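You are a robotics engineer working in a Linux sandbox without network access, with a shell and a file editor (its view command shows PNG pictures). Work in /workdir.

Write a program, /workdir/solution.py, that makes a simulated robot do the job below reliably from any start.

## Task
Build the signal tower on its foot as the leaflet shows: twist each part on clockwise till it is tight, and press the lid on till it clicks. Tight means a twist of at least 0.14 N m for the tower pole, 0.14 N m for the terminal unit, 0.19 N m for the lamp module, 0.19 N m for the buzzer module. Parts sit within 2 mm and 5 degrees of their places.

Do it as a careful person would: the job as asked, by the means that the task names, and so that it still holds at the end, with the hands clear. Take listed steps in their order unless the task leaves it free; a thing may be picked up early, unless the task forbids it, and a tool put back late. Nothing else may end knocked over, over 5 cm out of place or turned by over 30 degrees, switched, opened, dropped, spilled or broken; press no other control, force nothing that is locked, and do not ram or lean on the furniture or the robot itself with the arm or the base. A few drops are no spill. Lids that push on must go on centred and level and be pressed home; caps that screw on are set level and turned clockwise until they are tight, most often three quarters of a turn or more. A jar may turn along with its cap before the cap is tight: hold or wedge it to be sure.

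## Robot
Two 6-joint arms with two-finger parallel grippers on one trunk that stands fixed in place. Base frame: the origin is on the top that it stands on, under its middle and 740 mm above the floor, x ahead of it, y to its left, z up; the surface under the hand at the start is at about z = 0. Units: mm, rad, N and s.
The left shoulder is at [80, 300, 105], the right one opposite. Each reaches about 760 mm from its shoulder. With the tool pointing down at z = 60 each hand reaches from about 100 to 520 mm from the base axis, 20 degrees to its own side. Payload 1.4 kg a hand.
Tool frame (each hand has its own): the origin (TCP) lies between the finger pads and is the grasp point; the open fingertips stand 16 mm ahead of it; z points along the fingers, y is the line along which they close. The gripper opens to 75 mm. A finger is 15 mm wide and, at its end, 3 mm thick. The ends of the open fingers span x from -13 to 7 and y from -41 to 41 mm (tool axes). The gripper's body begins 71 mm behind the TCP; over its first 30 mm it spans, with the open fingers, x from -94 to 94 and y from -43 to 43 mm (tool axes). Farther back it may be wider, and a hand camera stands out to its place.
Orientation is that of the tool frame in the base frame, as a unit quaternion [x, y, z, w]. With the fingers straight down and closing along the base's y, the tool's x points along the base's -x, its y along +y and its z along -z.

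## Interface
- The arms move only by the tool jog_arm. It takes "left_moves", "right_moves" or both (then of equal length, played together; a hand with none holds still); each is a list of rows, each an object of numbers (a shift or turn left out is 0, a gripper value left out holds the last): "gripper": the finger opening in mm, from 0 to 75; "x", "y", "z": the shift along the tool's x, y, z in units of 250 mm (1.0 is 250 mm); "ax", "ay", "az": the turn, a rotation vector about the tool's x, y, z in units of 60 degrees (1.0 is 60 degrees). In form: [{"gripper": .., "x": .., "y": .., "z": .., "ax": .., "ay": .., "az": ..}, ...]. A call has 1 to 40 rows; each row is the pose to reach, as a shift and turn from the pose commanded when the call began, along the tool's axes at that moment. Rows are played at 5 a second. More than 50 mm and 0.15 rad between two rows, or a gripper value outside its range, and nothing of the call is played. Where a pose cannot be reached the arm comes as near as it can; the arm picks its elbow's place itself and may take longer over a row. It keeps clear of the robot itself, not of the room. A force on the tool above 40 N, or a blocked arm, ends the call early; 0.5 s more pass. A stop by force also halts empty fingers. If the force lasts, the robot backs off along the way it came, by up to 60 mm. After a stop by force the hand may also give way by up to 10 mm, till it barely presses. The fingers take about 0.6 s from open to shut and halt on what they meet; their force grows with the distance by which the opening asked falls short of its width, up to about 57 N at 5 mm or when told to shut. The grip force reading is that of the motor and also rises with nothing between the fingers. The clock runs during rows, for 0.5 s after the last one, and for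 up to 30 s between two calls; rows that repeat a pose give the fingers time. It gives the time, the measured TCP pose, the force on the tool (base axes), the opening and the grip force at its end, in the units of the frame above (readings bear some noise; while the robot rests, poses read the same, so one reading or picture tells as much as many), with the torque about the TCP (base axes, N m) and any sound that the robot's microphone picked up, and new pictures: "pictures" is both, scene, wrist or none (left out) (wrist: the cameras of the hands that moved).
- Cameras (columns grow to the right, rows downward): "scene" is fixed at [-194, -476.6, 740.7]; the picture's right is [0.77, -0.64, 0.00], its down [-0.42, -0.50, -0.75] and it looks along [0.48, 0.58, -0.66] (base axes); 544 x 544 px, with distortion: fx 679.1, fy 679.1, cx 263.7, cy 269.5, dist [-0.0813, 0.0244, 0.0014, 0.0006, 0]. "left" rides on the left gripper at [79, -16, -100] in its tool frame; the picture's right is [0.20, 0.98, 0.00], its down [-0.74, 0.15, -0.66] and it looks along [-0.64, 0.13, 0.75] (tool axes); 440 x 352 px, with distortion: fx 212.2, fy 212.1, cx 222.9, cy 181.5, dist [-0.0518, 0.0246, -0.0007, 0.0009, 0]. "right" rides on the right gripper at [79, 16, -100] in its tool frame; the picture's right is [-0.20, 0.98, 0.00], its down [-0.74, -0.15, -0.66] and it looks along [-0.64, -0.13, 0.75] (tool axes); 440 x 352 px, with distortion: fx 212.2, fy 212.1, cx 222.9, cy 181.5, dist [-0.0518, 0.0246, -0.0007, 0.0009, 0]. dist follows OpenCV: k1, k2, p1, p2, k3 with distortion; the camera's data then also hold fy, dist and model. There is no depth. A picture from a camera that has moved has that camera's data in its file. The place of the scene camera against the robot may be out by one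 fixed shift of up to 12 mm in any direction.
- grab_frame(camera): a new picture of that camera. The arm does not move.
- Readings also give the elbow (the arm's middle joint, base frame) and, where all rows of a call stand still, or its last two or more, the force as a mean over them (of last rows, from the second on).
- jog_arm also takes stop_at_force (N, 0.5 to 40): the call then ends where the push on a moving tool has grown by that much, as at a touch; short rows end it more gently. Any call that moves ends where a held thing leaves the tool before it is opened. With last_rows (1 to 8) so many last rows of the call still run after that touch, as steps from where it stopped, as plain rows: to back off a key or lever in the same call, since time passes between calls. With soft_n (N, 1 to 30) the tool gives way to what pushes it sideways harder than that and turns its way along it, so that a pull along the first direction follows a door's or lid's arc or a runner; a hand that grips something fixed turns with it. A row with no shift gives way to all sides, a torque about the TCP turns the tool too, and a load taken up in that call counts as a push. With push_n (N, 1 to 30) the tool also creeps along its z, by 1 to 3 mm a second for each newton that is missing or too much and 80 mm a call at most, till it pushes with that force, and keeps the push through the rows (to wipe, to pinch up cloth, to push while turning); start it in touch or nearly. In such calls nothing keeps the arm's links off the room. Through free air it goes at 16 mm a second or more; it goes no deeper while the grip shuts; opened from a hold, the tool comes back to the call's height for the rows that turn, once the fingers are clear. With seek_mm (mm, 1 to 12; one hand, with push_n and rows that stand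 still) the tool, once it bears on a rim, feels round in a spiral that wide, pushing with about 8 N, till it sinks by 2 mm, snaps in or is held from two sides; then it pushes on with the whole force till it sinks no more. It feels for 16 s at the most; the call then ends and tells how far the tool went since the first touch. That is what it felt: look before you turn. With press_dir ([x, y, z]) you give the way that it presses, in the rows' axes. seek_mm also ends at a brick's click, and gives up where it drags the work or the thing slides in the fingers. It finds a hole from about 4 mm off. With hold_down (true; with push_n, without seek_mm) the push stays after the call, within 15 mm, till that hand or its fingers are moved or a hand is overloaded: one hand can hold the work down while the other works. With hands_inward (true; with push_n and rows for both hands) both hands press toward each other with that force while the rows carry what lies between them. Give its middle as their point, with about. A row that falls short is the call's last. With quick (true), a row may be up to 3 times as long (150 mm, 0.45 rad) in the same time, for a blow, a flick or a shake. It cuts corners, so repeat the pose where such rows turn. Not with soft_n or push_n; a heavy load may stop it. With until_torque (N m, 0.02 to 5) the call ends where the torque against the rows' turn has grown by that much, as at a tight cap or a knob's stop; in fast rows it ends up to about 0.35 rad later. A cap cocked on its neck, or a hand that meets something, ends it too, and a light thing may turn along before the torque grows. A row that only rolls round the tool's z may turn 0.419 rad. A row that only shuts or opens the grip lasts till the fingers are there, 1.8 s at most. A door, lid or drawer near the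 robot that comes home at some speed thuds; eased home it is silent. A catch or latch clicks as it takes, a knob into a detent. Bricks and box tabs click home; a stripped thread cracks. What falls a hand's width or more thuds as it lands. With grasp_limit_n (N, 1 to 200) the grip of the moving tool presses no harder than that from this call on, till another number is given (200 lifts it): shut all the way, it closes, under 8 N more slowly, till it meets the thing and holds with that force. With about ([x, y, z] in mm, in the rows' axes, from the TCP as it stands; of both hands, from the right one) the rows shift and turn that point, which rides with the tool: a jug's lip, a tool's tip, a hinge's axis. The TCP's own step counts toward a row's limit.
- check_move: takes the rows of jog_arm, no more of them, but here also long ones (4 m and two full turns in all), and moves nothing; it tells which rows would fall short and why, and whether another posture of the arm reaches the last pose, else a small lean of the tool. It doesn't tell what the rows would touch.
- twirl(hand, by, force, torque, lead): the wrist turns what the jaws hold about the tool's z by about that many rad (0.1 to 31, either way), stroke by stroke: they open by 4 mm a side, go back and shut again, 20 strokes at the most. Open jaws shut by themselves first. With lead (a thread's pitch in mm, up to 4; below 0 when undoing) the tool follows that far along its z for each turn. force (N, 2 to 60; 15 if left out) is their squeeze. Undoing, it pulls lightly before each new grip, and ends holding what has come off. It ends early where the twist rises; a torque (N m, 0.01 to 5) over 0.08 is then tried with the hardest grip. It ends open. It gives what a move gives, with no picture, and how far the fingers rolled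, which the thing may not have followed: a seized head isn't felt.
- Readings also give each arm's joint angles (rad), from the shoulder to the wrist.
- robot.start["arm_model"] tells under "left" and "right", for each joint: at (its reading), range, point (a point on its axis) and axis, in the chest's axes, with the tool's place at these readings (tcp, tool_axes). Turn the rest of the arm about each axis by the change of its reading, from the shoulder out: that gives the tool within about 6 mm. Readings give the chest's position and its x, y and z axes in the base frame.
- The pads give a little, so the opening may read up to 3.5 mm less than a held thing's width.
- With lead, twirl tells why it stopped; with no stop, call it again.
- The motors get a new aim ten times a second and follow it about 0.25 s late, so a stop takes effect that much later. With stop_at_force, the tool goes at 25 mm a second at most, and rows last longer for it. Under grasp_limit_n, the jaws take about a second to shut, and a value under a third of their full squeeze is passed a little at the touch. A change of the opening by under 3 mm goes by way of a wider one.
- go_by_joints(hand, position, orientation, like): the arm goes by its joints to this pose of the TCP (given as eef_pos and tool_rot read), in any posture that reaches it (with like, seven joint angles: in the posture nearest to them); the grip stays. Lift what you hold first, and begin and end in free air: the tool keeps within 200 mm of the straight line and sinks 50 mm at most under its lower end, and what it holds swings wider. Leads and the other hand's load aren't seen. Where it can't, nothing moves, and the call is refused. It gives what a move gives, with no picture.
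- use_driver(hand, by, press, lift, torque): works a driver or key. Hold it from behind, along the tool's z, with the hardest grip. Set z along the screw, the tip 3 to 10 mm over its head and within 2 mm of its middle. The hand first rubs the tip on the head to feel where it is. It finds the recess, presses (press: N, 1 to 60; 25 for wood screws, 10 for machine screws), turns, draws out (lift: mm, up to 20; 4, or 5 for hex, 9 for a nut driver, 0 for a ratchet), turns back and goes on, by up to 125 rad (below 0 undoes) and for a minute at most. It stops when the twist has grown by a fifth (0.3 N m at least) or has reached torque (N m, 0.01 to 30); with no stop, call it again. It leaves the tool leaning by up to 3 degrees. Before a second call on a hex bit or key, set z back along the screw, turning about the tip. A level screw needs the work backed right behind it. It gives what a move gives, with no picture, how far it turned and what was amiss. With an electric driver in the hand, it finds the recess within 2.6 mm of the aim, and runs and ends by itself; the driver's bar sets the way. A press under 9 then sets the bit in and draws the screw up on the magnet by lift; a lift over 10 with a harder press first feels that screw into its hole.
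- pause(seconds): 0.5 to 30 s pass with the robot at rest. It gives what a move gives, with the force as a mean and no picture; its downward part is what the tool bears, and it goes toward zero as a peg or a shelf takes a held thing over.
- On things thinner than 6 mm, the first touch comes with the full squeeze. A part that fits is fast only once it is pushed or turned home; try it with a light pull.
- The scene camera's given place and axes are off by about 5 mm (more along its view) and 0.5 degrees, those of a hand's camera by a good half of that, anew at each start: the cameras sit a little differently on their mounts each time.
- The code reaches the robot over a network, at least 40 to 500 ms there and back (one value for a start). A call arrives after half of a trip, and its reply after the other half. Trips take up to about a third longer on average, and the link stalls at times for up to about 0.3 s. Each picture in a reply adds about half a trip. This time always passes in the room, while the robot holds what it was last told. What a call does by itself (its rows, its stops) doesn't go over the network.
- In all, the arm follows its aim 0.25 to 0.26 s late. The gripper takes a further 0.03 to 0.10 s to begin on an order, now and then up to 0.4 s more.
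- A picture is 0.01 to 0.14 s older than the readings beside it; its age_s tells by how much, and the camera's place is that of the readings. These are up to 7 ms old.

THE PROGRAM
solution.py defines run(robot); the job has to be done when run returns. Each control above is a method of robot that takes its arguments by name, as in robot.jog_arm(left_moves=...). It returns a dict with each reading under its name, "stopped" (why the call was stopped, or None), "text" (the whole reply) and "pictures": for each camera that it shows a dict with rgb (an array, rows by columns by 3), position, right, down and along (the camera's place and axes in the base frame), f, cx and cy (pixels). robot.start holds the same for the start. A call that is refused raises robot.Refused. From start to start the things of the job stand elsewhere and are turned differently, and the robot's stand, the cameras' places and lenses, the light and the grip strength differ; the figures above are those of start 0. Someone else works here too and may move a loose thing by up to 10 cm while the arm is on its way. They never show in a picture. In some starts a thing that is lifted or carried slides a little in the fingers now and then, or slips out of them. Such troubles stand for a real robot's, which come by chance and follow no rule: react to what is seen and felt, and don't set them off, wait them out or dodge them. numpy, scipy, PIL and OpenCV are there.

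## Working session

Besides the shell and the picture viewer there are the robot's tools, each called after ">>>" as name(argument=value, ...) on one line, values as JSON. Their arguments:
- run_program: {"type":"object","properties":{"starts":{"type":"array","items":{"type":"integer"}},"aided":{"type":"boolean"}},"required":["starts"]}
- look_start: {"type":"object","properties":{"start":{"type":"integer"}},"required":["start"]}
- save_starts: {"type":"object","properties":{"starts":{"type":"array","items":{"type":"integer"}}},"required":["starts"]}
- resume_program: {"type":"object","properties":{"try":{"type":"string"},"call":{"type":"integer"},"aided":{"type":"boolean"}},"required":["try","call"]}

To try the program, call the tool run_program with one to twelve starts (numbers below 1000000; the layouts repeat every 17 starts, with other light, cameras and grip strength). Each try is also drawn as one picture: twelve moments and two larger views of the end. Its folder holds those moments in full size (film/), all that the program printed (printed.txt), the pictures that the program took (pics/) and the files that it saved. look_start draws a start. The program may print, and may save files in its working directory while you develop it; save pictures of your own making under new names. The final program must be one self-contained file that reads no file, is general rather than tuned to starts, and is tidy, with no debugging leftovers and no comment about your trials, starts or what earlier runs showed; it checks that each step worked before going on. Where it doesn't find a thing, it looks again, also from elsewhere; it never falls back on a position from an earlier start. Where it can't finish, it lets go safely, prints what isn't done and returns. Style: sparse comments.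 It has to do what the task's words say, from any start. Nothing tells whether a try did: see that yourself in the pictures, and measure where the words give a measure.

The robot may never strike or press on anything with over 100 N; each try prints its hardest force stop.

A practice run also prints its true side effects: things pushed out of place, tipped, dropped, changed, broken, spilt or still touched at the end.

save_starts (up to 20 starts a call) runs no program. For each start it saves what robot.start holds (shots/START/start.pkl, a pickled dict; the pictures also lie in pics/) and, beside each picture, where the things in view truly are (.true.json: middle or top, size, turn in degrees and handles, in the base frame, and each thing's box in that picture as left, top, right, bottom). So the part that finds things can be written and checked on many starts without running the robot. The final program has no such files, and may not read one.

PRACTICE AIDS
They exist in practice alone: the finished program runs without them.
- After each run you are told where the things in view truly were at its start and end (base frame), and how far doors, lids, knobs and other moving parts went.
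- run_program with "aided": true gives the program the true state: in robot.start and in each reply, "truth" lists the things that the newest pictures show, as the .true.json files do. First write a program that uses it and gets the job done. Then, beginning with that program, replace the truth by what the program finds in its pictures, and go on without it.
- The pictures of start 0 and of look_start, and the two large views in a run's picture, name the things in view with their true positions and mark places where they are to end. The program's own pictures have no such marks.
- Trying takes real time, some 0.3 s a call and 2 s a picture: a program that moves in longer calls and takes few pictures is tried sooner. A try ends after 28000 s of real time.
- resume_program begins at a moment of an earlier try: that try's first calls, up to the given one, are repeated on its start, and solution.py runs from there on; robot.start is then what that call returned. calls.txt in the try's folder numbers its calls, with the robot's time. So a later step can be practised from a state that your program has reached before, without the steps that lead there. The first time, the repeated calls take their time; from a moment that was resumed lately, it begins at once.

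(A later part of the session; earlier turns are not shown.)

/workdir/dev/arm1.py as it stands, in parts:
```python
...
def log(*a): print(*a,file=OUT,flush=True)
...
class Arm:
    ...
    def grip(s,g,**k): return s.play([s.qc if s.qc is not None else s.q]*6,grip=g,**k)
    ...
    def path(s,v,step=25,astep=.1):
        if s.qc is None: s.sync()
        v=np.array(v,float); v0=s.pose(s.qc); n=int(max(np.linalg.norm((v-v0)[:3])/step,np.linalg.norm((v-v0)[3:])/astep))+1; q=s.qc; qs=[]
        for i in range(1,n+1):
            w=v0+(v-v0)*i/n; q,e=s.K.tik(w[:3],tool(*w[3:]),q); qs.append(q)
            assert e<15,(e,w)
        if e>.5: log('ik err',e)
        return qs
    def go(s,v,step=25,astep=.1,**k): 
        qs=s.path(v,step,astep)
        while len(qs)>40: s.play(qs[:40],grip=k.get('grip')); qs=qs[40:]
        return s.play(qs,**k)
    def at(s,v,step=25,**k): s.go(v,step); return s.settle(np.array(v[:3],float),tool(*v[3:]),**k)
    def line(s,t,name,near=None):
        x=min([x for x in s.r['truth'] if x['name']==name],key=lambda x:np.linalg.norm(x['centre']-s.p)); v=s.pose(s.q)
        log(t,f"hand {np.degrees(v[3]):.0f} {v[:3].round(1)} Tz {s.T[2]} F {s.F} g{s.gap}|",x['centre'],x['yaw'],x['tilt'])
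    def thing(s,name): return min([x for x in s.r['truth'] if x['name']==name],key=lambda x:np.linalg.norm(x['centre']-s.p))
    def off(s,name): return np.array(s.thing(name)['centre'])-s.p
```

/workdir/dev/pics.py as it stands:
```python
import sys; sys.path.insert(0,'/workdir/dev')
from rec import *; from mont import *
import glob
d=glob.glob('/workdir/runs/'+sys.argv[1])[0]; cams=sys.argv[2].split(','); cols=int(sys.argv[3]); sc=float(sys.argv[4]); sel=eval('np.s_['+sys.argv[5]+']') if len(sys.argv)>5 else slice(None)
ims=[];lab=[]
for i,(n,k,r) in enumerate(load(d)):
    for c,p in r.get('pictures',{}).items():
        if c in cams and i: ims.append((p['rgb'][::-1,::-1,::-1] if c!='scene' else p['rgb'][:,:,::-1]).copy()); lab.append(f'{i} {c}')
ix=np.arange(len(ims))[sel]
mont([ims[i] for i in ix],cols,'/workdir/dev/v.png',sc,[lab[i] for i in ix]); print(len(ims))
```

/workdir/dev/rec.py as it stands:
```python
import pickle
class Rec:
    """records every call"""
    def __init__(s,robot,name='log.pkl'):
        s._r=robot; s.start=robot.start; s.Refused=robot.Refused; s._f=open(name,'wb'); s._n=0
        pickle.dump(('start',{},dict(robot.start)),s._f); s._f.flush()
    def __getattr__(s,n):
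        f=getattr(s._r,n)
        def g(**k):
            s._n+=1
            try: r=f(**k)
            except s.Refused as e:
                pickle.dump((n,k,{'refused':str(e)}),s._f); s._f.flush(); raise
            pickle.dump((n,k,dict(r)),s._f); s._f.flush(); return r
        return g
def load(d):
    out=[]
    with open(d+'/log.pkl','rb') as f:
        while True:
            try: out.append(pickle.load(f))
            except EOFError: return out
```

```bash
cd /workdir; cat runs/014*/out.txt
```

```text
grip hand -51 [ 387.7 -105.1   25.7] Tz 0.01 F [-0.2  0.2 -1.2] g48.3| [389.0, -105.0, 21.0] -7.0 0
up hand -52 [ 392.8 -112.8  209.7] Tz -0.02 F [-3.   4.5 -3.7] g48.3| [394.0, -111.0, 202.0] -7.0 3
[ 1.16  1.84 -7.74]
over hand 12 [299.5 120.9 149.3] Tz 0.01 F [ 0.1 -0.4 -1.5] g48.3| [300.0, 121.0, 145.0] 56.0 0
calls 18
z128 hand 12 [298.8 120.4 132.3] Tz -0.02 F [ 0.  -1.2  1. ] g48.3| [299.0, 120.0, 128.0] 56.0 0
z124 hand 12 [299.7 120.2 127.7] Tz -0.01 F [ 0.5 -1.   2.3] g48.3| [300.0, 120.0, 124.0] 56.0 0
z120 hand 12 [299.6 120.4 127.4] Tz 0.0 F [-1.4 -2.   6.8] g48.3| [300.0, 120.0, 124.0] 56.0 0
z116 hand 12 [299.1 120.1 127.5] Tz 0.08 F [-1.1 -1.1 10.6] g48.3| [300.0, 120.0, 124.0] 56.0 0
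0 hand 2 [299.8 120.7 127.4] Tz 0.1 F [-0.9 -1.4  7.3] g48.3| [300.0, 120.0, 123.0] 46.0 0
-11 hand -10 [299.7 120.7 126.7] Tz 0.07 F [-0.7 -1.9  7.7] g48.3| [300.0, 120.0, 123.0] 34.0 0
-23 hand -21 [299.7 120.4 126.7] Tz 0.08 F [-2.  -0.4  6. ] g48.3| [300.0, 120.0, 123.0] 23.0 0
-34 hand -32 [299.4 120.6 125.8] Tz 0.12 F [-1.8 -0.6  6.9] g48.3| [300.0, 120.0, 123.0] 12.0 0
-46 hand -44 [299.4 120.8 125.6] Tz 0.13 F [-2.2  0.3  6.4] g48.3| [300.0, 120.0, 122.0] 0.0 0
-57 hand -55 [299.  120.8 125. ] Tz 0.1 F [-5.4  1.3  5.4] g48.3| [300.0, 120.0, 122.0] -11.0 0
-69 hand -66 [299.4 120.6 125.3] Tz 0.21 F [-4.8  0.9  4.7] g48.3| [300.0, 120.0, 122.0] -22.0 0
-80 hand -77 [299.  120.6 125.1] Tz 0.3 F [-4.2  0.6  3.9] g48.3| [300.0, 120.0, 122.0] -33.0 0
regrip hand 11 [301.2 120.3 122.2] Tz 0.01 F [ 0.4  0.  -0.3] g48.6| [300.0, 120.0, 122.0] -33.0 0
0 hand 6 [303.  120.6 121.9] Tz 0.84 F [-0.4 -3.4  3.8] g49.1| [300.0, 120.0, 122.0] -35.0 0
calls 36
open hand 0 [301.7 121.2 119.5] Tz 0.05 F [ 1.2 -2.6  2.4] g75.0| [300.0, 120.0, 122.0] -34.0 0
grip hand 0 [374.5 284.2  23.2] Tz 0.05 F [-0.6 -0.5 -0.5] g48.5| [374.0, 284.0, 21.0] -103.0 0
up hand 0 [379.9 284.3 233.6] Tz 0.02 F [-2.3 -1.1 -3.3] g48.5| [380.0, 284.0, 232.0] -103.0 2
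[ 0.07 -0.35 -1.61]
over hand 12 [300.1 120.3 182.9] Tz 0.02 F [ 1.2 -0.6  0.7] g48.5| [300.0, 120.0, 180.0] -92.0 0
calls 50
z161 hand 11 [299.9 121.  164. ] Tz -0.02 F [ 1.6 -1.9  1.6] g48.5| [300.0, 121.0, 162.0] -92.0 0
z157 hand 11 [299.9 120.5 161.9] Tz 0.05 F [-0.9 -3.3  4.6] g48.5| [300.0, 120.0, 160.0] -92.0 0
z153 hand 11 [299.8 120.7 161.5] Tz 0.07 F [-0.2 -3.3  7.6] g48.5| [300.0, 120.0, 160.0] -92.0 0
z149 hand 11 [299.6 121.  161.1] Tz 0.09 F [ 0.3 -4.3  9.9] g48.5| [300.0, 120.0, 160.0] -92.0 0
0 hand 2 [299.8 120.7 160.9] Tz 0.09 F [-1.3 -2.3  7.3] g48.5| [300.0, 120.0, 160.0] -101.0 0
-11 hand -10 [299.8 120.7 160. ] Tz 0.08 F [-1.2 -1.7  7.5] g48.5| [300.0, 120.0, 159.0] -113.0 0
-23 hand -21 [300.3 120.7 160.3] Tz 0.07 F [-2.9 -0.9  6.8] g48.5| [300.0, 120.0, 159.0] -124.0 0
-34 hand -33 [300.  119.8 159.9] Tz 0.07 F [-2.3 -0.2  5.5] g48.5| [300.0, 120.0, 159.0] -136.0 0
-46 hand -44 [299.6 120.  159.3] Tz 0.07 F [-2.7  0.7  4.1] g48.5| [300.0, 120.0, 159.0] -147.0 0
-57 hand -55 [299.3 120.4 159.1] Tz 0.15 F [-4.9  1.5  5. ] g48.5| [300.0, 120.0, 158.0] -158.0 0
-69 hand -66 [299.7 120.  159.7] Tz 0.21 F [-4.2 -0.1  4.3] g48.5| [300.0, 120.0, 158.0] -169.0 0
-80 hand -78 [299.4 119.4 159.1] Tz 0.3 F [-4.8  2.1  3.3] g48.5| [300.0, 120.0, 158.0] 180.0 0
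regrip hand 11 [300.5 119.7 156.8] Tz 0.02 F [ 0.1 -1.1  0.6] g48.7| [300.0, 120.0, 158.0] 179.0 0
0 hand 5 [302.7 121.2 155.7] Tz 0.72 F [-0.7 -3.9  4.7] g49.0| [300.0, 120.0, 158.0] 178.0 0
calls 68
open hand 0 [300.9 121.7 152. ] Tz 0.09 F [ 1.3 -2.6  0.6] g74.9| [300.0, 120.0, 158.0] 178.0 0
```

```bash
cd /workdir; cat > solution.py <<'EOF'
import sys; sys.path.insert(0,'/workdir/dev')
from arm1 import *
def run(robot):
    robot=Rec(robot); a=Arm(robot,'left'); b=Arm(robot,'right'); F=[300.3,120.2]; t=.7
    a.go([*F,260,-.6,t])
    for a,n,P,y0,seat,ya,t in ((a,'lamp module',[191,-132],-1.2,173,.2,.7),(b,'buzzer module',[374,54],.8,209,1.9,.8)):
        if a is b: a.go([250,-200,150,.5,t]); a.go([*P,150,y0,t])
        else: a.go([*P,seat+80,y0,t])
        a.at([*P,80,y0,t],pictures='wrist'); a.at([*P,22,y0,t],pictures='wrist')
        a.grip(0,grasp_limit_n=200); a.line('grip',n)
        a.go([*P,seat+75,y0,t]); a.line('up',n); log(a.off(n))
        if abs(a.off(n)[2])>8: return
        if a is b: ya=1.6
        a.go([*F,seat+75,ya,t]); a.at([*F,seat+50,ya,t],pictures='wrist'); o=a.off(n); a.line('over',n); G=np.array(F)-o[:2]; z0=int(seat+21-o[2])
        a.at([*G,z0+12,ya,t],pictures='wrist'); log('calls',robot._n)
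        for z in (z0+2,z0-7): a.go([*G,z,ya,t]); a.line(f'z{z}',n)
        done=False
        for k in range(4):
            if k: a.grip(70); a.at([*F,seat+22,ya,t]); a.grip(0,grasp_limit_n=25); a.line('regrip',n)
            for y in ya-np.array([.3,.6,.9,1.2] if k==0 else [.2,.4,.5,.6,.7]):
                a.go([*F,z0-7,y,t]); a.line(f'{np.degrees(y):.0f}',n)
                if abs(a.T[2])>.5: done=True; break
            if done or np.linalg.norm(a.thing(n)['centre'][:2]-np.array(F))>2: break
        log('calls',robot._n)
        if not done: return
        a.grip(75,pictures='wrist'); a.go([*F,seat+80,y,t])
        if a is not b: a.go([250,330,250,0,t])
    b.go([250,-200,280,.5,.8])
    log('calls',robot._n)
EOF
```

```text
(no output)
```

>>> resume_program(try="014_start0", call=227, aided=true)

```text
start 0: the program ran to its end; ended at 679 s after 78 calls; force stops 0; side effects: none; picture: runs/015_start0/film.png
truly, at the start (base frame, mm): tower pole middle [246.0, 40.0, 30.0], turned 21.0 degrees; terminal unit middle [174.0, 167.0, 21.0], turned 10.0 degrees; lamp module middle [388.0, -105.0, 21.0], turned -7.0 degrees; lamp module middle [374.0, 284.0, 21.0], turned -103.0 degrees; lamp module middle [191.0, -132.0, 21.0], turned 40.0 degrees; buzzer module middle [374.0, 54.0, 21.0], turned -136.0 degrees; tower lid middle [173.0, 64.0, 8.0], turned 167.0 degrees; small maze ring middle [456.0, -311.0, 9.0], turned -30.0 degrees; brass nut middle [445.0, -450.0, 8.0], turned -90.0 degrees; clear cover middle [295.0, -430.0, 22.0], turned -70.0 degrees; cover rest middle [295.0, -430.0, 6.0], turned -90.0 degrees; leaflet middle [569.0, 120.0, 133.0], turned -90.0 degrees; ring binder middle [530.0, 620.0, 159.0], turned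 -90.0 degrees; leaflet middle [591.0, -680.0, 133.0], turned -90.0 degrees
truly, at the end (base frame, mm): tower pole middle [300.0, 120.0, 44.0], turned 95.0 degrees; terminal unit middle [300.0, 120.0, 85.0], turned 110.0 degrees; lamp module middle [300.0, 120.0, 122.0], turned -34.0 degrees; lamp module middle [300.0, 120.0, 158.0], turned 178.0 degrees; lamp module middle [300.0, 120.0, 194.0], turned 30.0 degrees; buzzer module middle [300.0, 120.0, 230.0], turned 116.0 degrees; tower lid middle [173.0, 64.0, 8.0], turned 167.0 degrees; clear cover middle [295.0, -430.0, 22.0], turned -70.0 degrees; small maze ring middle [456.0, -311.0, 9.0], turned -30.0 degrees; cover rest middle [295.0, -430.0, 6.0], turned -90.0 degrees; ring binder middle [530.0, 620.0, 159.0], turned -90.0 degrees; leaflet middle [569.0, 120.0, 133.0], turned -90.0 degrees
```

```bash
cd /workdir; cat runs/015*/out.txt
```

```text
grip hand -69 [ 191.5 -131.4   22.4] Tz -0.01 F [-0.4  2.2 -0.3] g48.6| [193.0, -132.0, 21.0] 40.0 0
up hand -69 [ 192.3 -136.1  255.8] Tz 0.03 F [-1.4  4.1 -3.7] g48.6| [194.0, -137.0, 255.0] 40.0 3
[ 1.72 -0.87 -0.81]
over hand 11 [299.4 120.4 221.6] Tz -0.02 F [ 0.5  0.8 -1.6] g48.6| [300.0, 120.0, 221.0] 120.0 0
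calls 14
z196 hand 12 [299.2 119.9 197.3] Tz -0.02 F [ 1.1 -2.4  3.5] g48.7| [300.0, 120.0, 196.0] 120.0 0
z187 hand 11 [298.7 120.8 196.6] Tz 0.06 F [ 0.2 -3.8  8. ] g48.6| [300.0, 121.0, 196.0] 119.0 0
-6 hand -4 [299.  121.  196.4] Tz 0.07 F [-1.4 -3.   7. ] g48.6| [300.0, 120.0, 196.0] 104.0 0
-23 hand -22 [299.5 120.7 195.1] Tz 0.07 F [-0.9 -2.6  7. ] g48.6| [300.0, 120.0, 195.0] 87.0 0
-40 hand -38 [299.6 120.9 194.8] Tz 0.09 F [-1.4 -0.5  5.3] g48.6| [301.0, 120.0, 195.0] 70.0 0
-57 hand -55 [298.3 120.9 194.4] Tz 0.12 F [-4.6  1.2  2.9] g48.6| [300.0, 120.0, 195.0] 54.0 0
regrip hand 11 [301.  120.  196.9] Tz 0.03 F [-0.3 -0.7  1. ] g48.8| [300.0, 120.0, 195.0] 53.0 0
0 hand 2 [301.3 121.2 196. ] Tz 0.18 F [-0.8 -3.3  5.4] g48.8| [300.0, 120.0, 194.0] 43.0 0
-11 hand -9 [301.9 120.2 195.8] Tz 0.28 F [-1.8 -2.9  5.9] g48.7| [301.0, 120.0, 194.0] 32.0 0
-17 hand -14 [302.5 120.1 195.9] Tz 0.51 F [-2.2 -3.3  5.3] g49.0| [300.0, 120.0, 194.0] 29.0 0
calls 27
grip hand 46 [373.5  53.8  21.1] Tz 0.0 F [0.1 0.9 0.5] g48.6| [374.0, 54.0, 21.0] -136.0 0
up hand 46 [376.   56.5 291. ] Tz 0.02 F [-3.8 -3.1 -5.6] g48.6| [375.0, 55.0, 291.0] -136.0 3
[-1.   -1.48 -0.  ]
ik err 3.537645474175004
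over hand 91 [301.3 119.2 253.5] Tz -0.03 F [2.8 2.7 1.5] g48.6| [301.0, 119.0, 253.0] -90.0 1
calls 44
z232 hand 92 [301.3 120.2 232.7] Tz 0.02 F [4.  4.3 6.1] g48.7| [301.0, 120.0, 233.0] -90.0 1
z223 hand 92 [300.1 120.3 231.8] Tz -0.02 F [2.9 3.6 7.9] g48.7| [300.0, 120.0, 233.0] -90.0 2
74 hand 76 [299.7 120.4 232.1] Tz 0.11 F [2.7 2.4 7.9] g48.7| [301.0, 120.0, 233.0] -106.0 3
57 hand 60 [299.6 120.4 231.3] Tz 0.09 F [2.2 2.7 7.2] g48.7| [300.0, 120.0, 233.0] -122.0 2
40 hand 43 [298.9 120.  231.2] Tz 0.08 F [-2.3 -5.9 -2.8] g48.7| [300.0, 119.0, 233.0] -139.0 3
23 hand 26 [298.6 120.2 231.3] Tz 0.12 F [-2.  -5.1 -3.1] g48.6| [300.0, 119.0, 232.0] -156.0 0
regrip hand 92 [299.5 120.7 236.3] Tz 0.0 F [1.4 0.9 0.1] g49.0| [300.0, 120.0, 232.0] -157.0 0
80 hand 82 [299.3 121.3 235.1] Tz 0.08 F [4.  2.4 7.3] g49.0| [300.0, 121.0, 232.0] -166.0 0
69 hand 72 [298.8 121.6 235.5] Tz 0.05 F [2.7 1.8 6.3] g49.0| [301.0, 121.0, 232.0] -177.0 0
63 hand 65 [299.8 121.3 234.4] Tz 0.09 F [1.4 1.4 7.1] g49.0| [301.0, 121.0, 232.0] 177.0 0
57 hand 60 [300.2 120.9 234.7] Tz 0.12 F [1.1 1.1 4.5] g49.0| [301.0, 121.0, 231.0] 171.0 0
52 hand 54 [300.1 120.8 234.8] Tz 0.07 F [-0.8 -1.5  0.6] g49.0| [301.0, 120.0, 231.0] 165.0 0
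regrip hand 92 [299.5 120.2 234. ] Tz 0.0 F [ 0.5 -0.6 -0.2] g49.0| [299.0, 120.0, 231.0] 164.0 0
80 hand 82 [298.9 121.2 233. ] Tz 0.09 F [3.6 3.7 6.7] g49.0| [300.0, 120.0, 231.0] 155.0 0
69 hand 72 [298.8 121.6 233.2] Tz 0.07 F [2.8 2.1 7.3] g49.0| [300.0, 121.0, 231.0] 144.0 0
63 hand 66 [299.3 121.2 232.2] Tz 0.12 F [2.1 2.3 6.6] g49.0| [300.0, 121.0, 231.0] 138.0 0
57 hand 60 [299.3 121.3 232.6] Tz 0.17 F [0.7 0.4 3.9] g49.0| [300.0, 121.0, 231.0] 133.0 0
52 hand 54 [299.2 120.7 233.4] Tz 0.22 F [ 0.4 -0.1 -0.6] g49.0| [301.0, 120.0, 230.0] 127.0 0
regrip hand 92 [300.3 120.3 236.9] Tz -0.03 F [-1.2  0.1  0.3] g49.0| [301.0, 120.0, 230.0] 127.0 0
80 hand 83 [298.3 120.8 236.7] Tz 0.29 F [4.1 1.5 8.6] g49.0| [300.0, 121.0, 230.0] 118.0 0
69 hand 73 [299.5 123.6 236.2] Tz 0.46 F [3.  2.3 6.8] g49.1| [300.0, 121.0, 230.0] 116.0 0
63 hand 67 [300.4 125.6 236.4] Tz 0.71 F [4.4 2.3 7.3] g48.6| [300.0, 120.0, 230.0] 115.0 0
calls 75
calls 78
```

```bash
cd /workdir; tail -1 runs/015_start0/calls.txt; cat > solution.py <<'EOF'
import sys; sys.path.insert(0,'/workdir/dev')
from arm1 import *
def run(robot):
    robot=Rec(robot); a=Arm(robot,'left'); b=Arm(robot,'right'); F=[300.3,120.2]; t=.7; n='tower lid'; P=np.array([173,64.]); y0=-1.2
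    b.go([250,-260,150,.9,.6])
    a.go([150,300,230,-.3,t]); a.go([130,150,120,y0,t]); P=P-4*np.array([np.cos(y0),np.sin(y0)])
    a.at([*P,70,y0,t],pictures='wrist'); a.at([*P,19,y0,t],pictures='wrist'); a.line('down',n)
    a.grip(0,grasp_limit_n=200,pictures='wrist'); a.line('grip',n); log(a.off(n))
    a.go([*P,150,y0,t]); a.line('up',n); log(a.off(n))
    if abs(a.off(n)[2])>20: return
    a.go([190,100,300,-.9,t]); ya=-.6
    a.go([*F,300,ya,t]); a.at([*F,285,ya,t],pictures='wrist'); o=a.off(n); a.line('over',n); G=np.array(F)-o[:2]; z0=int(253-o[2])
    a.at([*G,z0+12,ya,t],pictures='wrist'); log('calls',robot._n)
    for z in range(z0+5,z0-35,-4):
        a.go([*G,z,ya,t]); a.line(f'z{z}',n)
        if 'click' in a.r['text']: log(a.r.keys()); break
    a.grip(75,pictures='both'); a.line('open',n); a.go([*F,300,ya,t],pictures='wrist'); a.line('end',n)
EOF
```

```text
305 678.9 s jog_arm
```

>>> resume_program(try="015_start0", call=305, aided=true)

```text
start 0: the program crashed; ended at 682 s after 3 calls; force stops 0; side effects: none; picture: runs/016_start0/film.png
truly, at the start (base frame, mm): tower pole middle [246.0, 40.0, 30.0], turned 21.0 degrees; terminal unit middle [174.0, 167.0, 21.0], turned 10.0 degrees; lamp module middle [388.0, -105.0, 21.0], turned -7.0 degrees; lamp module middle [374.0, 284.0, 21.0], turned -103.0 degrees; lamp module middle [191.0, -132.0, 21.0], turned 40.0 degrees; buzzer module middle [374.0, 54.0, 21.0], turned -136.0 degrees; tower lid middle [173.0, 64.0, 8.0], turned 167.0 degrees; small maze ring middle [456.0, -311.0, 9.0], turned -30.0 degrees; brass nut middle [445.0, -450.0, 8.0], turned -90.0 degrees; clear cover middle [295.0, -430.0, 22.0], turned -70.0 degrees; cover rest middle [295.0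, -430.0, 6.0], turned -90.0 degrees; leaflet middle [569.0, 120.0, 133.0], turned -90.0 degrees; ring binder middle [530.0, 620.0, 159.0], turned -90.0 degrees; leaflet middle [591.0, -680.0, 133.0], turned -90.0 degrees
truly, at the end (base frame, mm): tower pole middle [300.0, 120.0, 44.0], turned 95.0 degrees; terminal unit middle [300.0, 120.0, 85.0], turned 110.0 degrees; lamp module middle [300.0, 120.0, 122.0], turned -34.0 degrees; lamp module middle [300.0, 120.0, 158.0], turned 178.0 degrees; lamp module middle [300.0, 120.0, 194.0], turned 30.0 degrees; buzzer module middle [300.0, 120.0, 230.0], turned 116.0 degrees; tower lid middle [173.0, 64.0, 8.0], turned 167.0 degrees; clear cover middle [295.0, -430.0, 22.0], turned -70.0 degrees; cover rest middle [295.0, -430.0, 6.0], turned -90.0 degrees; small maze ring middle [456.0, -311.0, 9.0], turned -30.0 degrees; ring binder middle [530.0, 620.0, 159.0], turned -90.0 degrees; leaflet middle [569.0, 120.0, 133.0], turned -90.0 degrees
Traceback (most recent call last):
  File "solution.py", line 6, in run
    a.go([150,300,230,-.3,t]); a.go([130,150,120,y0,t]); P=P-4*np.array([np.cos(y0),np.sin(y0)])
    ~~~~^^^^^^^^^^^^^^^^^^^^^
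  File "/workdir/dev/arm1.py", line 60, in go
    qs=s.path(v,step,astep)
  File "/workdir/dev/arm1.py", line 56, in path
    assert e<15,(e,w)
           ^^^^
AssertionError: (np.float64(16.48697246904948), array([170.63, 306.43, 234.09,  -0.24,   0.7 ]))
```

```bash
cd /workdir; cat runs/016*/out.txt; python3 dev/pics.py '016*' left 4 0.8
```

```text
Traceback (most recent call last):
  File "/workdir/dev/pics.py", line 10, in <module>
    mont([ims[i] for i in ix],cols,'/workdir/dev/v.png',sc,[lab[i] for i in ix]); print(len(ims))
    ~~~~^^^^^^^^^^^^^^^^^^^^^^^^^^^^^^^^^^^^^^^^^^^^^^^^^^^^^^^^^^^^^^^^^^^^^^^^
  File "/workdir/dev/mont.py", line 3, in mont
    h=max(i.shape[0] for i in ims); w=max(i.shape[1] for i in ims)
ValueError: max() iterable argument is empty
```

View /workdir/dev/v.png

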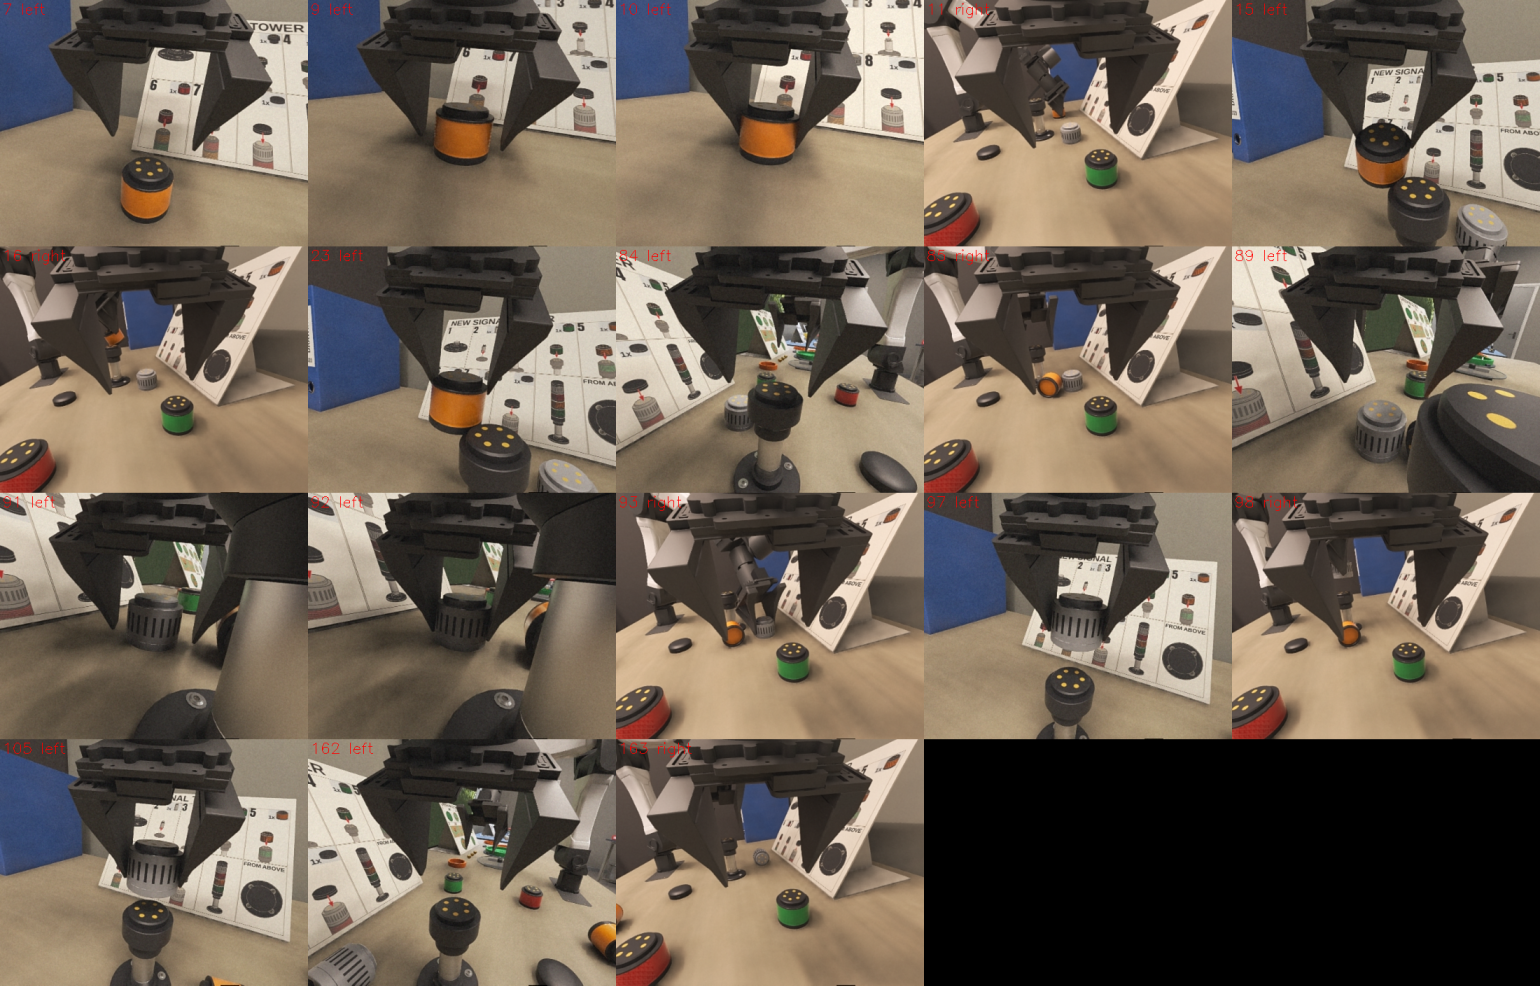

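```bash
cd /workdir; ls; ls dev runs; cat solution.py; cat dev/arm1.py; cat dev/kin.py; cat dev/model.py
```

```text
dev
pics
runs
shots
solution.py
start0
dev:
__pycache__
arm0.py
arm1.py
ba.py
cal0.pkl
cal1.pkl
cal6.pkl
cam.py
fit1.py
fit2.py
fit3.py
fr1.py
kin.py
leaf0.png
m0.png
m1.png
m2.png
model.py
mont.py
pics.py
prof1.py
rec.py
t1.py
v.png

runs:
002_start0
003_start0
003_start1
003_start6
004_start0
005_start0
006_start0
007_start0
008_start0
009_start0
010_start0
011_start0
012_start0
013_start0
014_start0
015_start0
016_start0
import sys; sys.path.insert(0,'/workdir/dev')
from arm1 import *
def run(robot):
    robot=Rec(robot); a=Arm(robot,'left'); b=Arm(robot,'right'); F=[300.3,120.2]; t=.7; n='tower lid'; P=np.array([173,64.]); y0=-1.2
    b.go([250,-260,150,.9,.6])
    a.go([150,300,230,-.3,t]); a.go([130,150,120,y0,t]); P=P-4*np.array([np.cos(y0),np.sin(y0)])
    a.at([*P,70,y0,t],pictures='wrist'); a.at([*P,19,y0,t],pictures='wrist'); a.line('down',n)
    a.grip(0,grasp_limit_n=200,pictures='wrist'); a.line('grip',n); log(a.off(n))
    a.go([*P,150,y0,t]); a.line('up',n); log(a.off(n))
    if abs(a.off(n)[2])>20: return
    a.go([190,100,300,-.9,t]); ya=-.6
    a.go([*F,300,ya,t]); a.at([*F,285,ya,t],pictures='wrist'); o=a.off(n); a.line('over',n); G=np.array(F)-o[:2]; z0=int(253-o[2])
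    a.at([*G,z0+12,ya,t],pictures='wrist'); log('calls',robot._n)
    for z in range(z0+5,z0-35,-4):
        a.go([*G,z,ya,t]); a.line(f'z{z}',n)
        if 'click' in a.r['text']: log(a.r.keys()); break
    a.grip(75,pictures='both'); a.line('open',n); a.go([*F,300,ya,t],pictures='wrist'); a.line('end',n)
from model import *
from rec import Rec
IDX=[0,1,3,4,5,6]
B=np.array([.010,.014,-.019,.017,.014,.011])
OUT=open('out.txt','w')
def log(*a): print(*a,file=OUT,flush=True)
np.set_printoptions(linewidth=200,suppress=True,precision=2)
class Arm:
    def __init__(s,robot,h,st=0):
        S=pickle.load(open(f'/workdir/shots/{st}/start.pkl','rb'))
        s.robot=robot;s.h=h;s.K=Model(S['arm_model'][h],np.array([0,0,105.])); s.K.x,s.K.mp,s.K.mR=pickle.load(open(f'/workdir/dev/cal{st}.pkl','rb'))[h]
        s.qc=None; s.take(robot.start); s.bias=np.array([-1,-3,-2,0,-1,0])*1e-3
    def take(s,r):
        s.r=r; s.q=np.array(r[s.h+'_joint angles'])[IDX]; s.F=np.array(r[s.h+'_force']); s.T=np.array(r[s.h+'_torque']); s.gap=r[s.h+'_finger_gap']; s.gf=r[s.h+'_grip_force']
        s.p,s.R=s.K.tfk(s.q)
        if r['stopped']: log('STOP',r['stopped']); s.qc=None
        for l in r['text'].split('\n'):
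            if not l.startswith(('left_','right_','chest','time_s','left joints','right joints')): log('   >',l); s.qc=None if 'out of reach' in l else s.qc
        return r
    def sync(s,q=None):
        q=s.q if q is None else q
        p,R,_,_=s.K.fk(q)
        s.take(s.robot.go_by_joints(hand=s.h,position=list(map(float,p)),orientation=list(map(float,Rot.from_matrix(R).as_quat())))); s.qc=q
    def play(s,qs,grip=None,**k):
        if s.qc is None: s.sync()
        rows=[]; cp,cR,_,_=s.K.fk(s.qc)
        for q in qs:
            p,R,_,_=s.K.fk(q)
            d=cR.T@(p-cp)/250; w=Rot.from_matrix(cR.T@R).as_rotvec()/np.radians(60)
            rows.append(dict(zip(('x','y','z','ax','ay','az'),map(float,np.r_[d,w]))))
            if grip is not None: rows[-1]['gripper']=grip
        s.qc=q
        return s.take(s.robot.jog_arm(**{s.h+'_moves':rows},**k))
    def move(s,p,R,step=25,**k):
        if s.qc is None: s.sync()
        p0,R0=s.K.tfk(s.qc); w=Rot.from_matrix(R@R0.T).as_rotvec(); n=int(max(np.linalg.norm(p-p0)/step,np.linalg.norm(w)/.1))+1; q=s.qc; qs=[]
        for i in range(1,n+1):
            q,e=s.K.tik(p0+(p-p0)*i/n,rv(w*i/n)@R0,q); qs.append(q)
        if e>.5: log('ik err',e)
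        return s.play(qs,**k)
    def settle(s,p,R,**k):
        q,_=s.K.tik(np.array(p,float),R,s.q); q=q+s.bias
        r=s.play([q+B*1.6*(1-.6*(i//2)/8)*(-1)**(i//2) for i in range(16)]+[q],**k); s.bias+=.5*(q-s.q-s.bias); return r
    def grip(s,g,**k): return s.play([s.qc if s.qc is not None else s.q]*6,grip=g,**k)
    def show(s,t='',name=None):
        yaw=np.degrees(np.arctan2(-s.R[0,1],s.R[1,1]))
        log(t,f"t{s.r['time_s']:.0f}",s.p.round(1),f'yaw{yaw:.1f} F',s.F,'T',s.T,'gap',s.gap,s.gf,*([(x['centre'],x['yaw'],x['tilt']) for x in s.r.get('truth',[]) if x['name']==name and (name!='lamp module' or np.linalg.norm(x['centre']-s.p)<30)]))
    def pose(s,q):
        p,R=s.K.tfk(q); az=(-1 if s.h=='left' else 1)*q[0]; yaw=np.arctan2(-R[0,1],R[1,1]); yaw=az+(yaw-az+np.pi)%(2*np.pi)-np.pi
        return np.r_[p,yaw,np.arctan2(-R[2,0],-R[2,2])]
    def path(s,v,step=25,astep=.1):
        if s.qc is None: s.sync()
        v=np.array(v,float); v0=s.pose(s.qc); n=int(max(np.linalg.norm((v-v0)[:3])/step,np.linalg.norm((v-v0)[3:])/astep))+1; q=s.qc; qs=[]
        for i in range(1,n+1):
            w=v0+(v-v0)*i/n; q,e=s.K.tik(w[:3],tool(*w[3:]),q); qs.append(q)
            assert e<15,(e,w)
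        if e>.5: log('ik err',e)
        return qs
    def go(s,v,step=25,astep=.1,**k): 
        qs=s.path(v,step,astep)
        while len(qs)>40: s.play(qs[:40],grip=k.get('grip')); qs=qs[40:]
        return s.play(qs,**k)
    def at(s,v,step=25,**k): s.go(v,step); return s.settle(np.array(v[:3],float),tool(*v[3:]),**k)
    def line(s,t,name,near=None):
        x=min([x for x in s.r['truth'] if x['name']==name],key=lambda x:np.linalg.norm(x['centre']-s.p)); v=s.pose(s.q)
        log(t,f"hand {np.degrees(v[3]):.0f} {v[:3].round(1)} Tz {s.T[2]} F {s.F} g{s.gap}|",x['centre'],x['yaw'],x['tilt'])
    def thing(s,name): return min([x for x in s.r['truth'] if x['name']==name],key=lambda x:np.linalg.norm(x['centre']-s.p))
    def off(s,name): return np.array(s.thing(name)['centre'])-s.p
import numpy as np
from scipy.spatial.transform import Rotation as Rot
def rv(v): return Rot.from_rotvec(v).as_matrix()
class Kin:
    def __init__(s, m, chest):
        idx=[0,1,3,4,5,6]
        s.q0=np.array(m['at'])[idx]; s.lim=np.array(m['range'])[idx]
        s.P=np.array(m['point'])[idx]+chest; A=np.array(m['axis'])[idx]; s.A=A/np.linalg.norm(A,axis=1)[:,None]
        s.p=np.array(m['tcp'])+chest; s.R=Rot.from_matrix(np.array(m['tool_axes']).T).as_matrix()
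    def fk(s,q):
        R=np.eye(3); t=np.zeros(3); Ps=[];As=[]
        for i in range(6):
            P=R@s.P[i]+t; A=R@s.A[i]; Ps.append(P);As.append(A)
            r=rv(A*(q[i]-s.q0[i])); R=r@R; t=r@(t-P)+P
        return R@s.p+t,R@s.R,np.array(Ps),np.array(As)
    def ik(s,p,R,q=None):
        q=s.q0.copy() if q is None else q.copy()
        for it in range(60):
            pp,RR,Ps,As=s.fk(q)
            e=np.r_[p-pp,200*Rot.from_matrix(R@RR.T).as_rotvec()]
            if np.linalg.norm(e)<0.05: break
            J=np.vstack([np.cross(As,pp-Ps).T,200*As.T])
            d=np.linalg.solve(J.T@J+25*np.eye(6),J.T@e)
            q=np.clip(q+d*min(1,0.4/np.abs(d).max()),s.lim[:,0],s.lim[:,1])
        return q,np.linalg.norm(e)
def tool(yaw,tilt):
    return rv([0,0,yaw])@rv([0,-tilt,0])@np.diag([-1.,1,-1])
from kin import *
import pickle
from scipy.optimize import least_squares
BACK=np.array([-.55,-.1,-.08,-.13,-.38,-.42])*.005
class Model(Kin):
    x=np.zeros(18); sag=np.array([0,.24,.2,.3,1.0,0])*1e-4
    def tfk(s,q,d=0):
        p,R,Ps,As=s.fk(q); arm=np.cross(p-R@[45,0,90]-Ps,[0,0,-1]); 
        p,R,Ps,As=s.fk(q+s.x[:6]+BACK*d+s.sag*(arm*As).sum(1)); B=rv(s.x[6:9]); o=s.P[0]
        return B@(p-o)+o+s.x[9:12],B@R
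    def tcam(s,q,d=0):
        p,R=s.tfk(q,d); return p+R@(s.mp+s.x[15:18]),R@rv(s.x[12:15])@s.mR
    def tik(s,p,R,q):
        for i in range(4):
            pt,Rt=s.tfk(q); pn,Rn,_,_=s.fk(q); q,e=s.ik(p-pt+pn,R@Rt.T@Rn,q)
        return q,e
if __name__=='__main__':
    from fit1 import getdata
    np.set_printoptions(linewidth=200,suppress=True,precision=2)
    for st in (0,1,6):
      d=f'/workdir/runs/003_start{st}'; out={}
      for h in('left','right'):
        _,V=getdata(d,h); S=pickle.load(open(d+'/ba.pkl','rb'))[2]; M=Model(S['arm_model'][h],np.array([0,0,105.]))
        M.mp=np.mean([v['fk'][1].T@(v['p']-v['fk'][0]) for v in V],0); M.mR=Rot.from_matrix([v['fk'][1].T@v['R'] for v in V]).mean().as_matrix()
        sd=np.array([.04]*6+[.02]*3+[15]*3+[.005]*3+[2.5]*3)
        def f(x):
            M.x=x*sd; o=[]
            for v in V:
                p,R=M.tcam(v['q'],np.sign(v['dq'])); o+=[(p-v['pt'])/.5,Rot.from_matrix(R@v['Rt'].T).as_rotvec()/.002]
            return np.r_[np.concatenate(o),x]
        r=least_squares(f,np.zeros(18),loss='soft_l1'); f(r.x); out[h]=(M.x,M.mp,M.mR)
        print(st,h,np.median(abs(r.fun)).round(2),np.degrees(M.x[:9]),M.x[9:12],np.degrees(M.x[12:15]),M.x[15:],M.mp)
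      pickle.dump(out,open(f'/workdir/dev/cal{st}.pkl','wb'))
```

```bash
cd /workdir; sed -i 's/a.go(\[150,300,230,-.3,t\]); a.go(\[130,150,120,y0,t\])/a.go([270,300,200,-.3,t]); a.go([190,130,120,y0,t])/; s/a.go(\[190,100,300,-.9,t\])/a.go([230,110,300,-.9,t])/' solution.py; cat solution.py; python3 -c "
import json
for t in json.load(open('shots/0/pics/000_scene.true.json')) if True else []: print(t)
" 2>&1 | head -30; ls shots/0 shots/0/pics
```

```text
import sys; sys.path.insert(0,'/workdir/dev')
from arm1 import *
def run(robot):
    robot=Rec(robot); a=Arm(robot,'left'); b=Arm(robot,'right'); F=[300.3,120.2]; t=.7; n='tower lid'; P=np.array([173,64.]); y0=-1.2
    b.go([250,-260,150,.9,.6])
    a.go([270,300,200,-.3,t]); a.go([190,130,120,y0,t]); P=P-4*np.array([np.cos(y0),np.sin(y0)])
    a.at([*P,70,y0,t],pictures='wrist'); a.at([*P,19,y0,t],pictures='wrist'); a.line('down',n)
    a.grip(0,grasp_limit_n=200,pictures='wrist'); a.line('grip',n); log(a.off(n))
    a.go([*P,150,y0,t]); a.line('up',n); log(a.off(n))
    if abs(a.off(n)[2])>20: return
    a.go([230,110,300,-.9,t]); ya=-.6
    a.go([*F,300,ya,t]); a.at([*F,285,ya,t],pictures='wrist'); o=a.off(n); a.line('over',n); G=np.array(F)-o[:2]; z0=int(253-o[2])
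    a.at([*G,z0+12,ya,t],pictures='wrist'); log('calls',robot._n)
    for z in range(z0+5,z0-35,-4):
        a.go([*G,z,ya,t]); a.line(f'z{z}',n)
        if 'click' in a.r['text']: log(a.r.keys()); break
    a.grip(75,pictures='both'); a.line('open',n); a.go([*F,300,ya,t],pictures='wrist'); a.line('end',n)
time_s
things
shots/0:
pics
start.pkl

shots/0/pics:
000_left.json
000_left.png
000_left.true.json
000_right.json
000_right.png
000_right.true.json
000_scene.json
000_scene.png
000_scene.true.json
```

>>> resume_program(try="015_start0", call=305, aided=true)

```text
start 0: the program ran to its end; ended at 725 s after 29 calls; force stops 0; side effects: none; picture: runs/017_start0/film.png
truly, at the start (base frame, mm): tower pole middle [246.0, 40.0, 30.0], turned 21.0 degrees; terminal unit middle [174.0, 167.0, 21.0], turned 10.0 degrees; lamp module middle [388.0, -105.0, 21.0], turned -7.0 degrees; lamp module middle [374.0, 284.0, 21.0], turned -103.0 degrees; lamp module middle [191.0, -132.0, 21.0], turned 40.0 degrees; buzzer module middle [374.0, 54.0, 21.0], turned -136.0 degrees; tower lid middle [173.0, 64.0, 8.0], turned 167.0 degrees; small maze ring middle [456.0, -311.0, 9.0], turned -30.0 degrees; brass nut middle [445.0, -450.0, 8.0], turned -90.0 degrees; clear cover middle [295.0, -430.0, 22.0], turned -70.0 degrees; cover rest middle [295.0, -430.0, 6.0], turned -90.0 degrees; leaflet middle [569.0, 120.0, 133.0], turned -90.0 degrees; ring binder middle [530.0, 620.0, 159.0], turned -90.0 degrees; leaflet middle [591.0, -680.0, 133.0], turned -90.0 degrees
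truly, at the end (base frame, mm): tower pole middle [300.0, 120.0, 44.0], turned 95.0 degrees; terminal unit middle [300.0, 120.0, 85.0], turned 110.0 degrees; lamp module middle [300.0, 120.0, 122.0], turned -34.0 degrees; lamp module middle [300.0, 120.0, 158.0], turned 178.0 degrees; lamp module middle [300.0, 120.0, 194.0], turned 30.0 degrees; buzzer module middle [300.0, 120.0, 230.0], turned 116.0 degrees; tower lid middle [300.0, 120.0, 254.0], turned -159.0 degrees; clear cover middle [295.0, -430.0, 22.0], turned -70.0 degrees; cover rest middle [295.0, -430.0, 6.0], turned -90.0 degrees; small maze ring middle [456.0, -311.0, 9.0], turned -30.0 degrees; brass nut middle [445.0, -450.0, 8.0], turned -90.0 degrees; leaflet middle [569.0, 120.0, 133.0], turned -90.0 degrees
```

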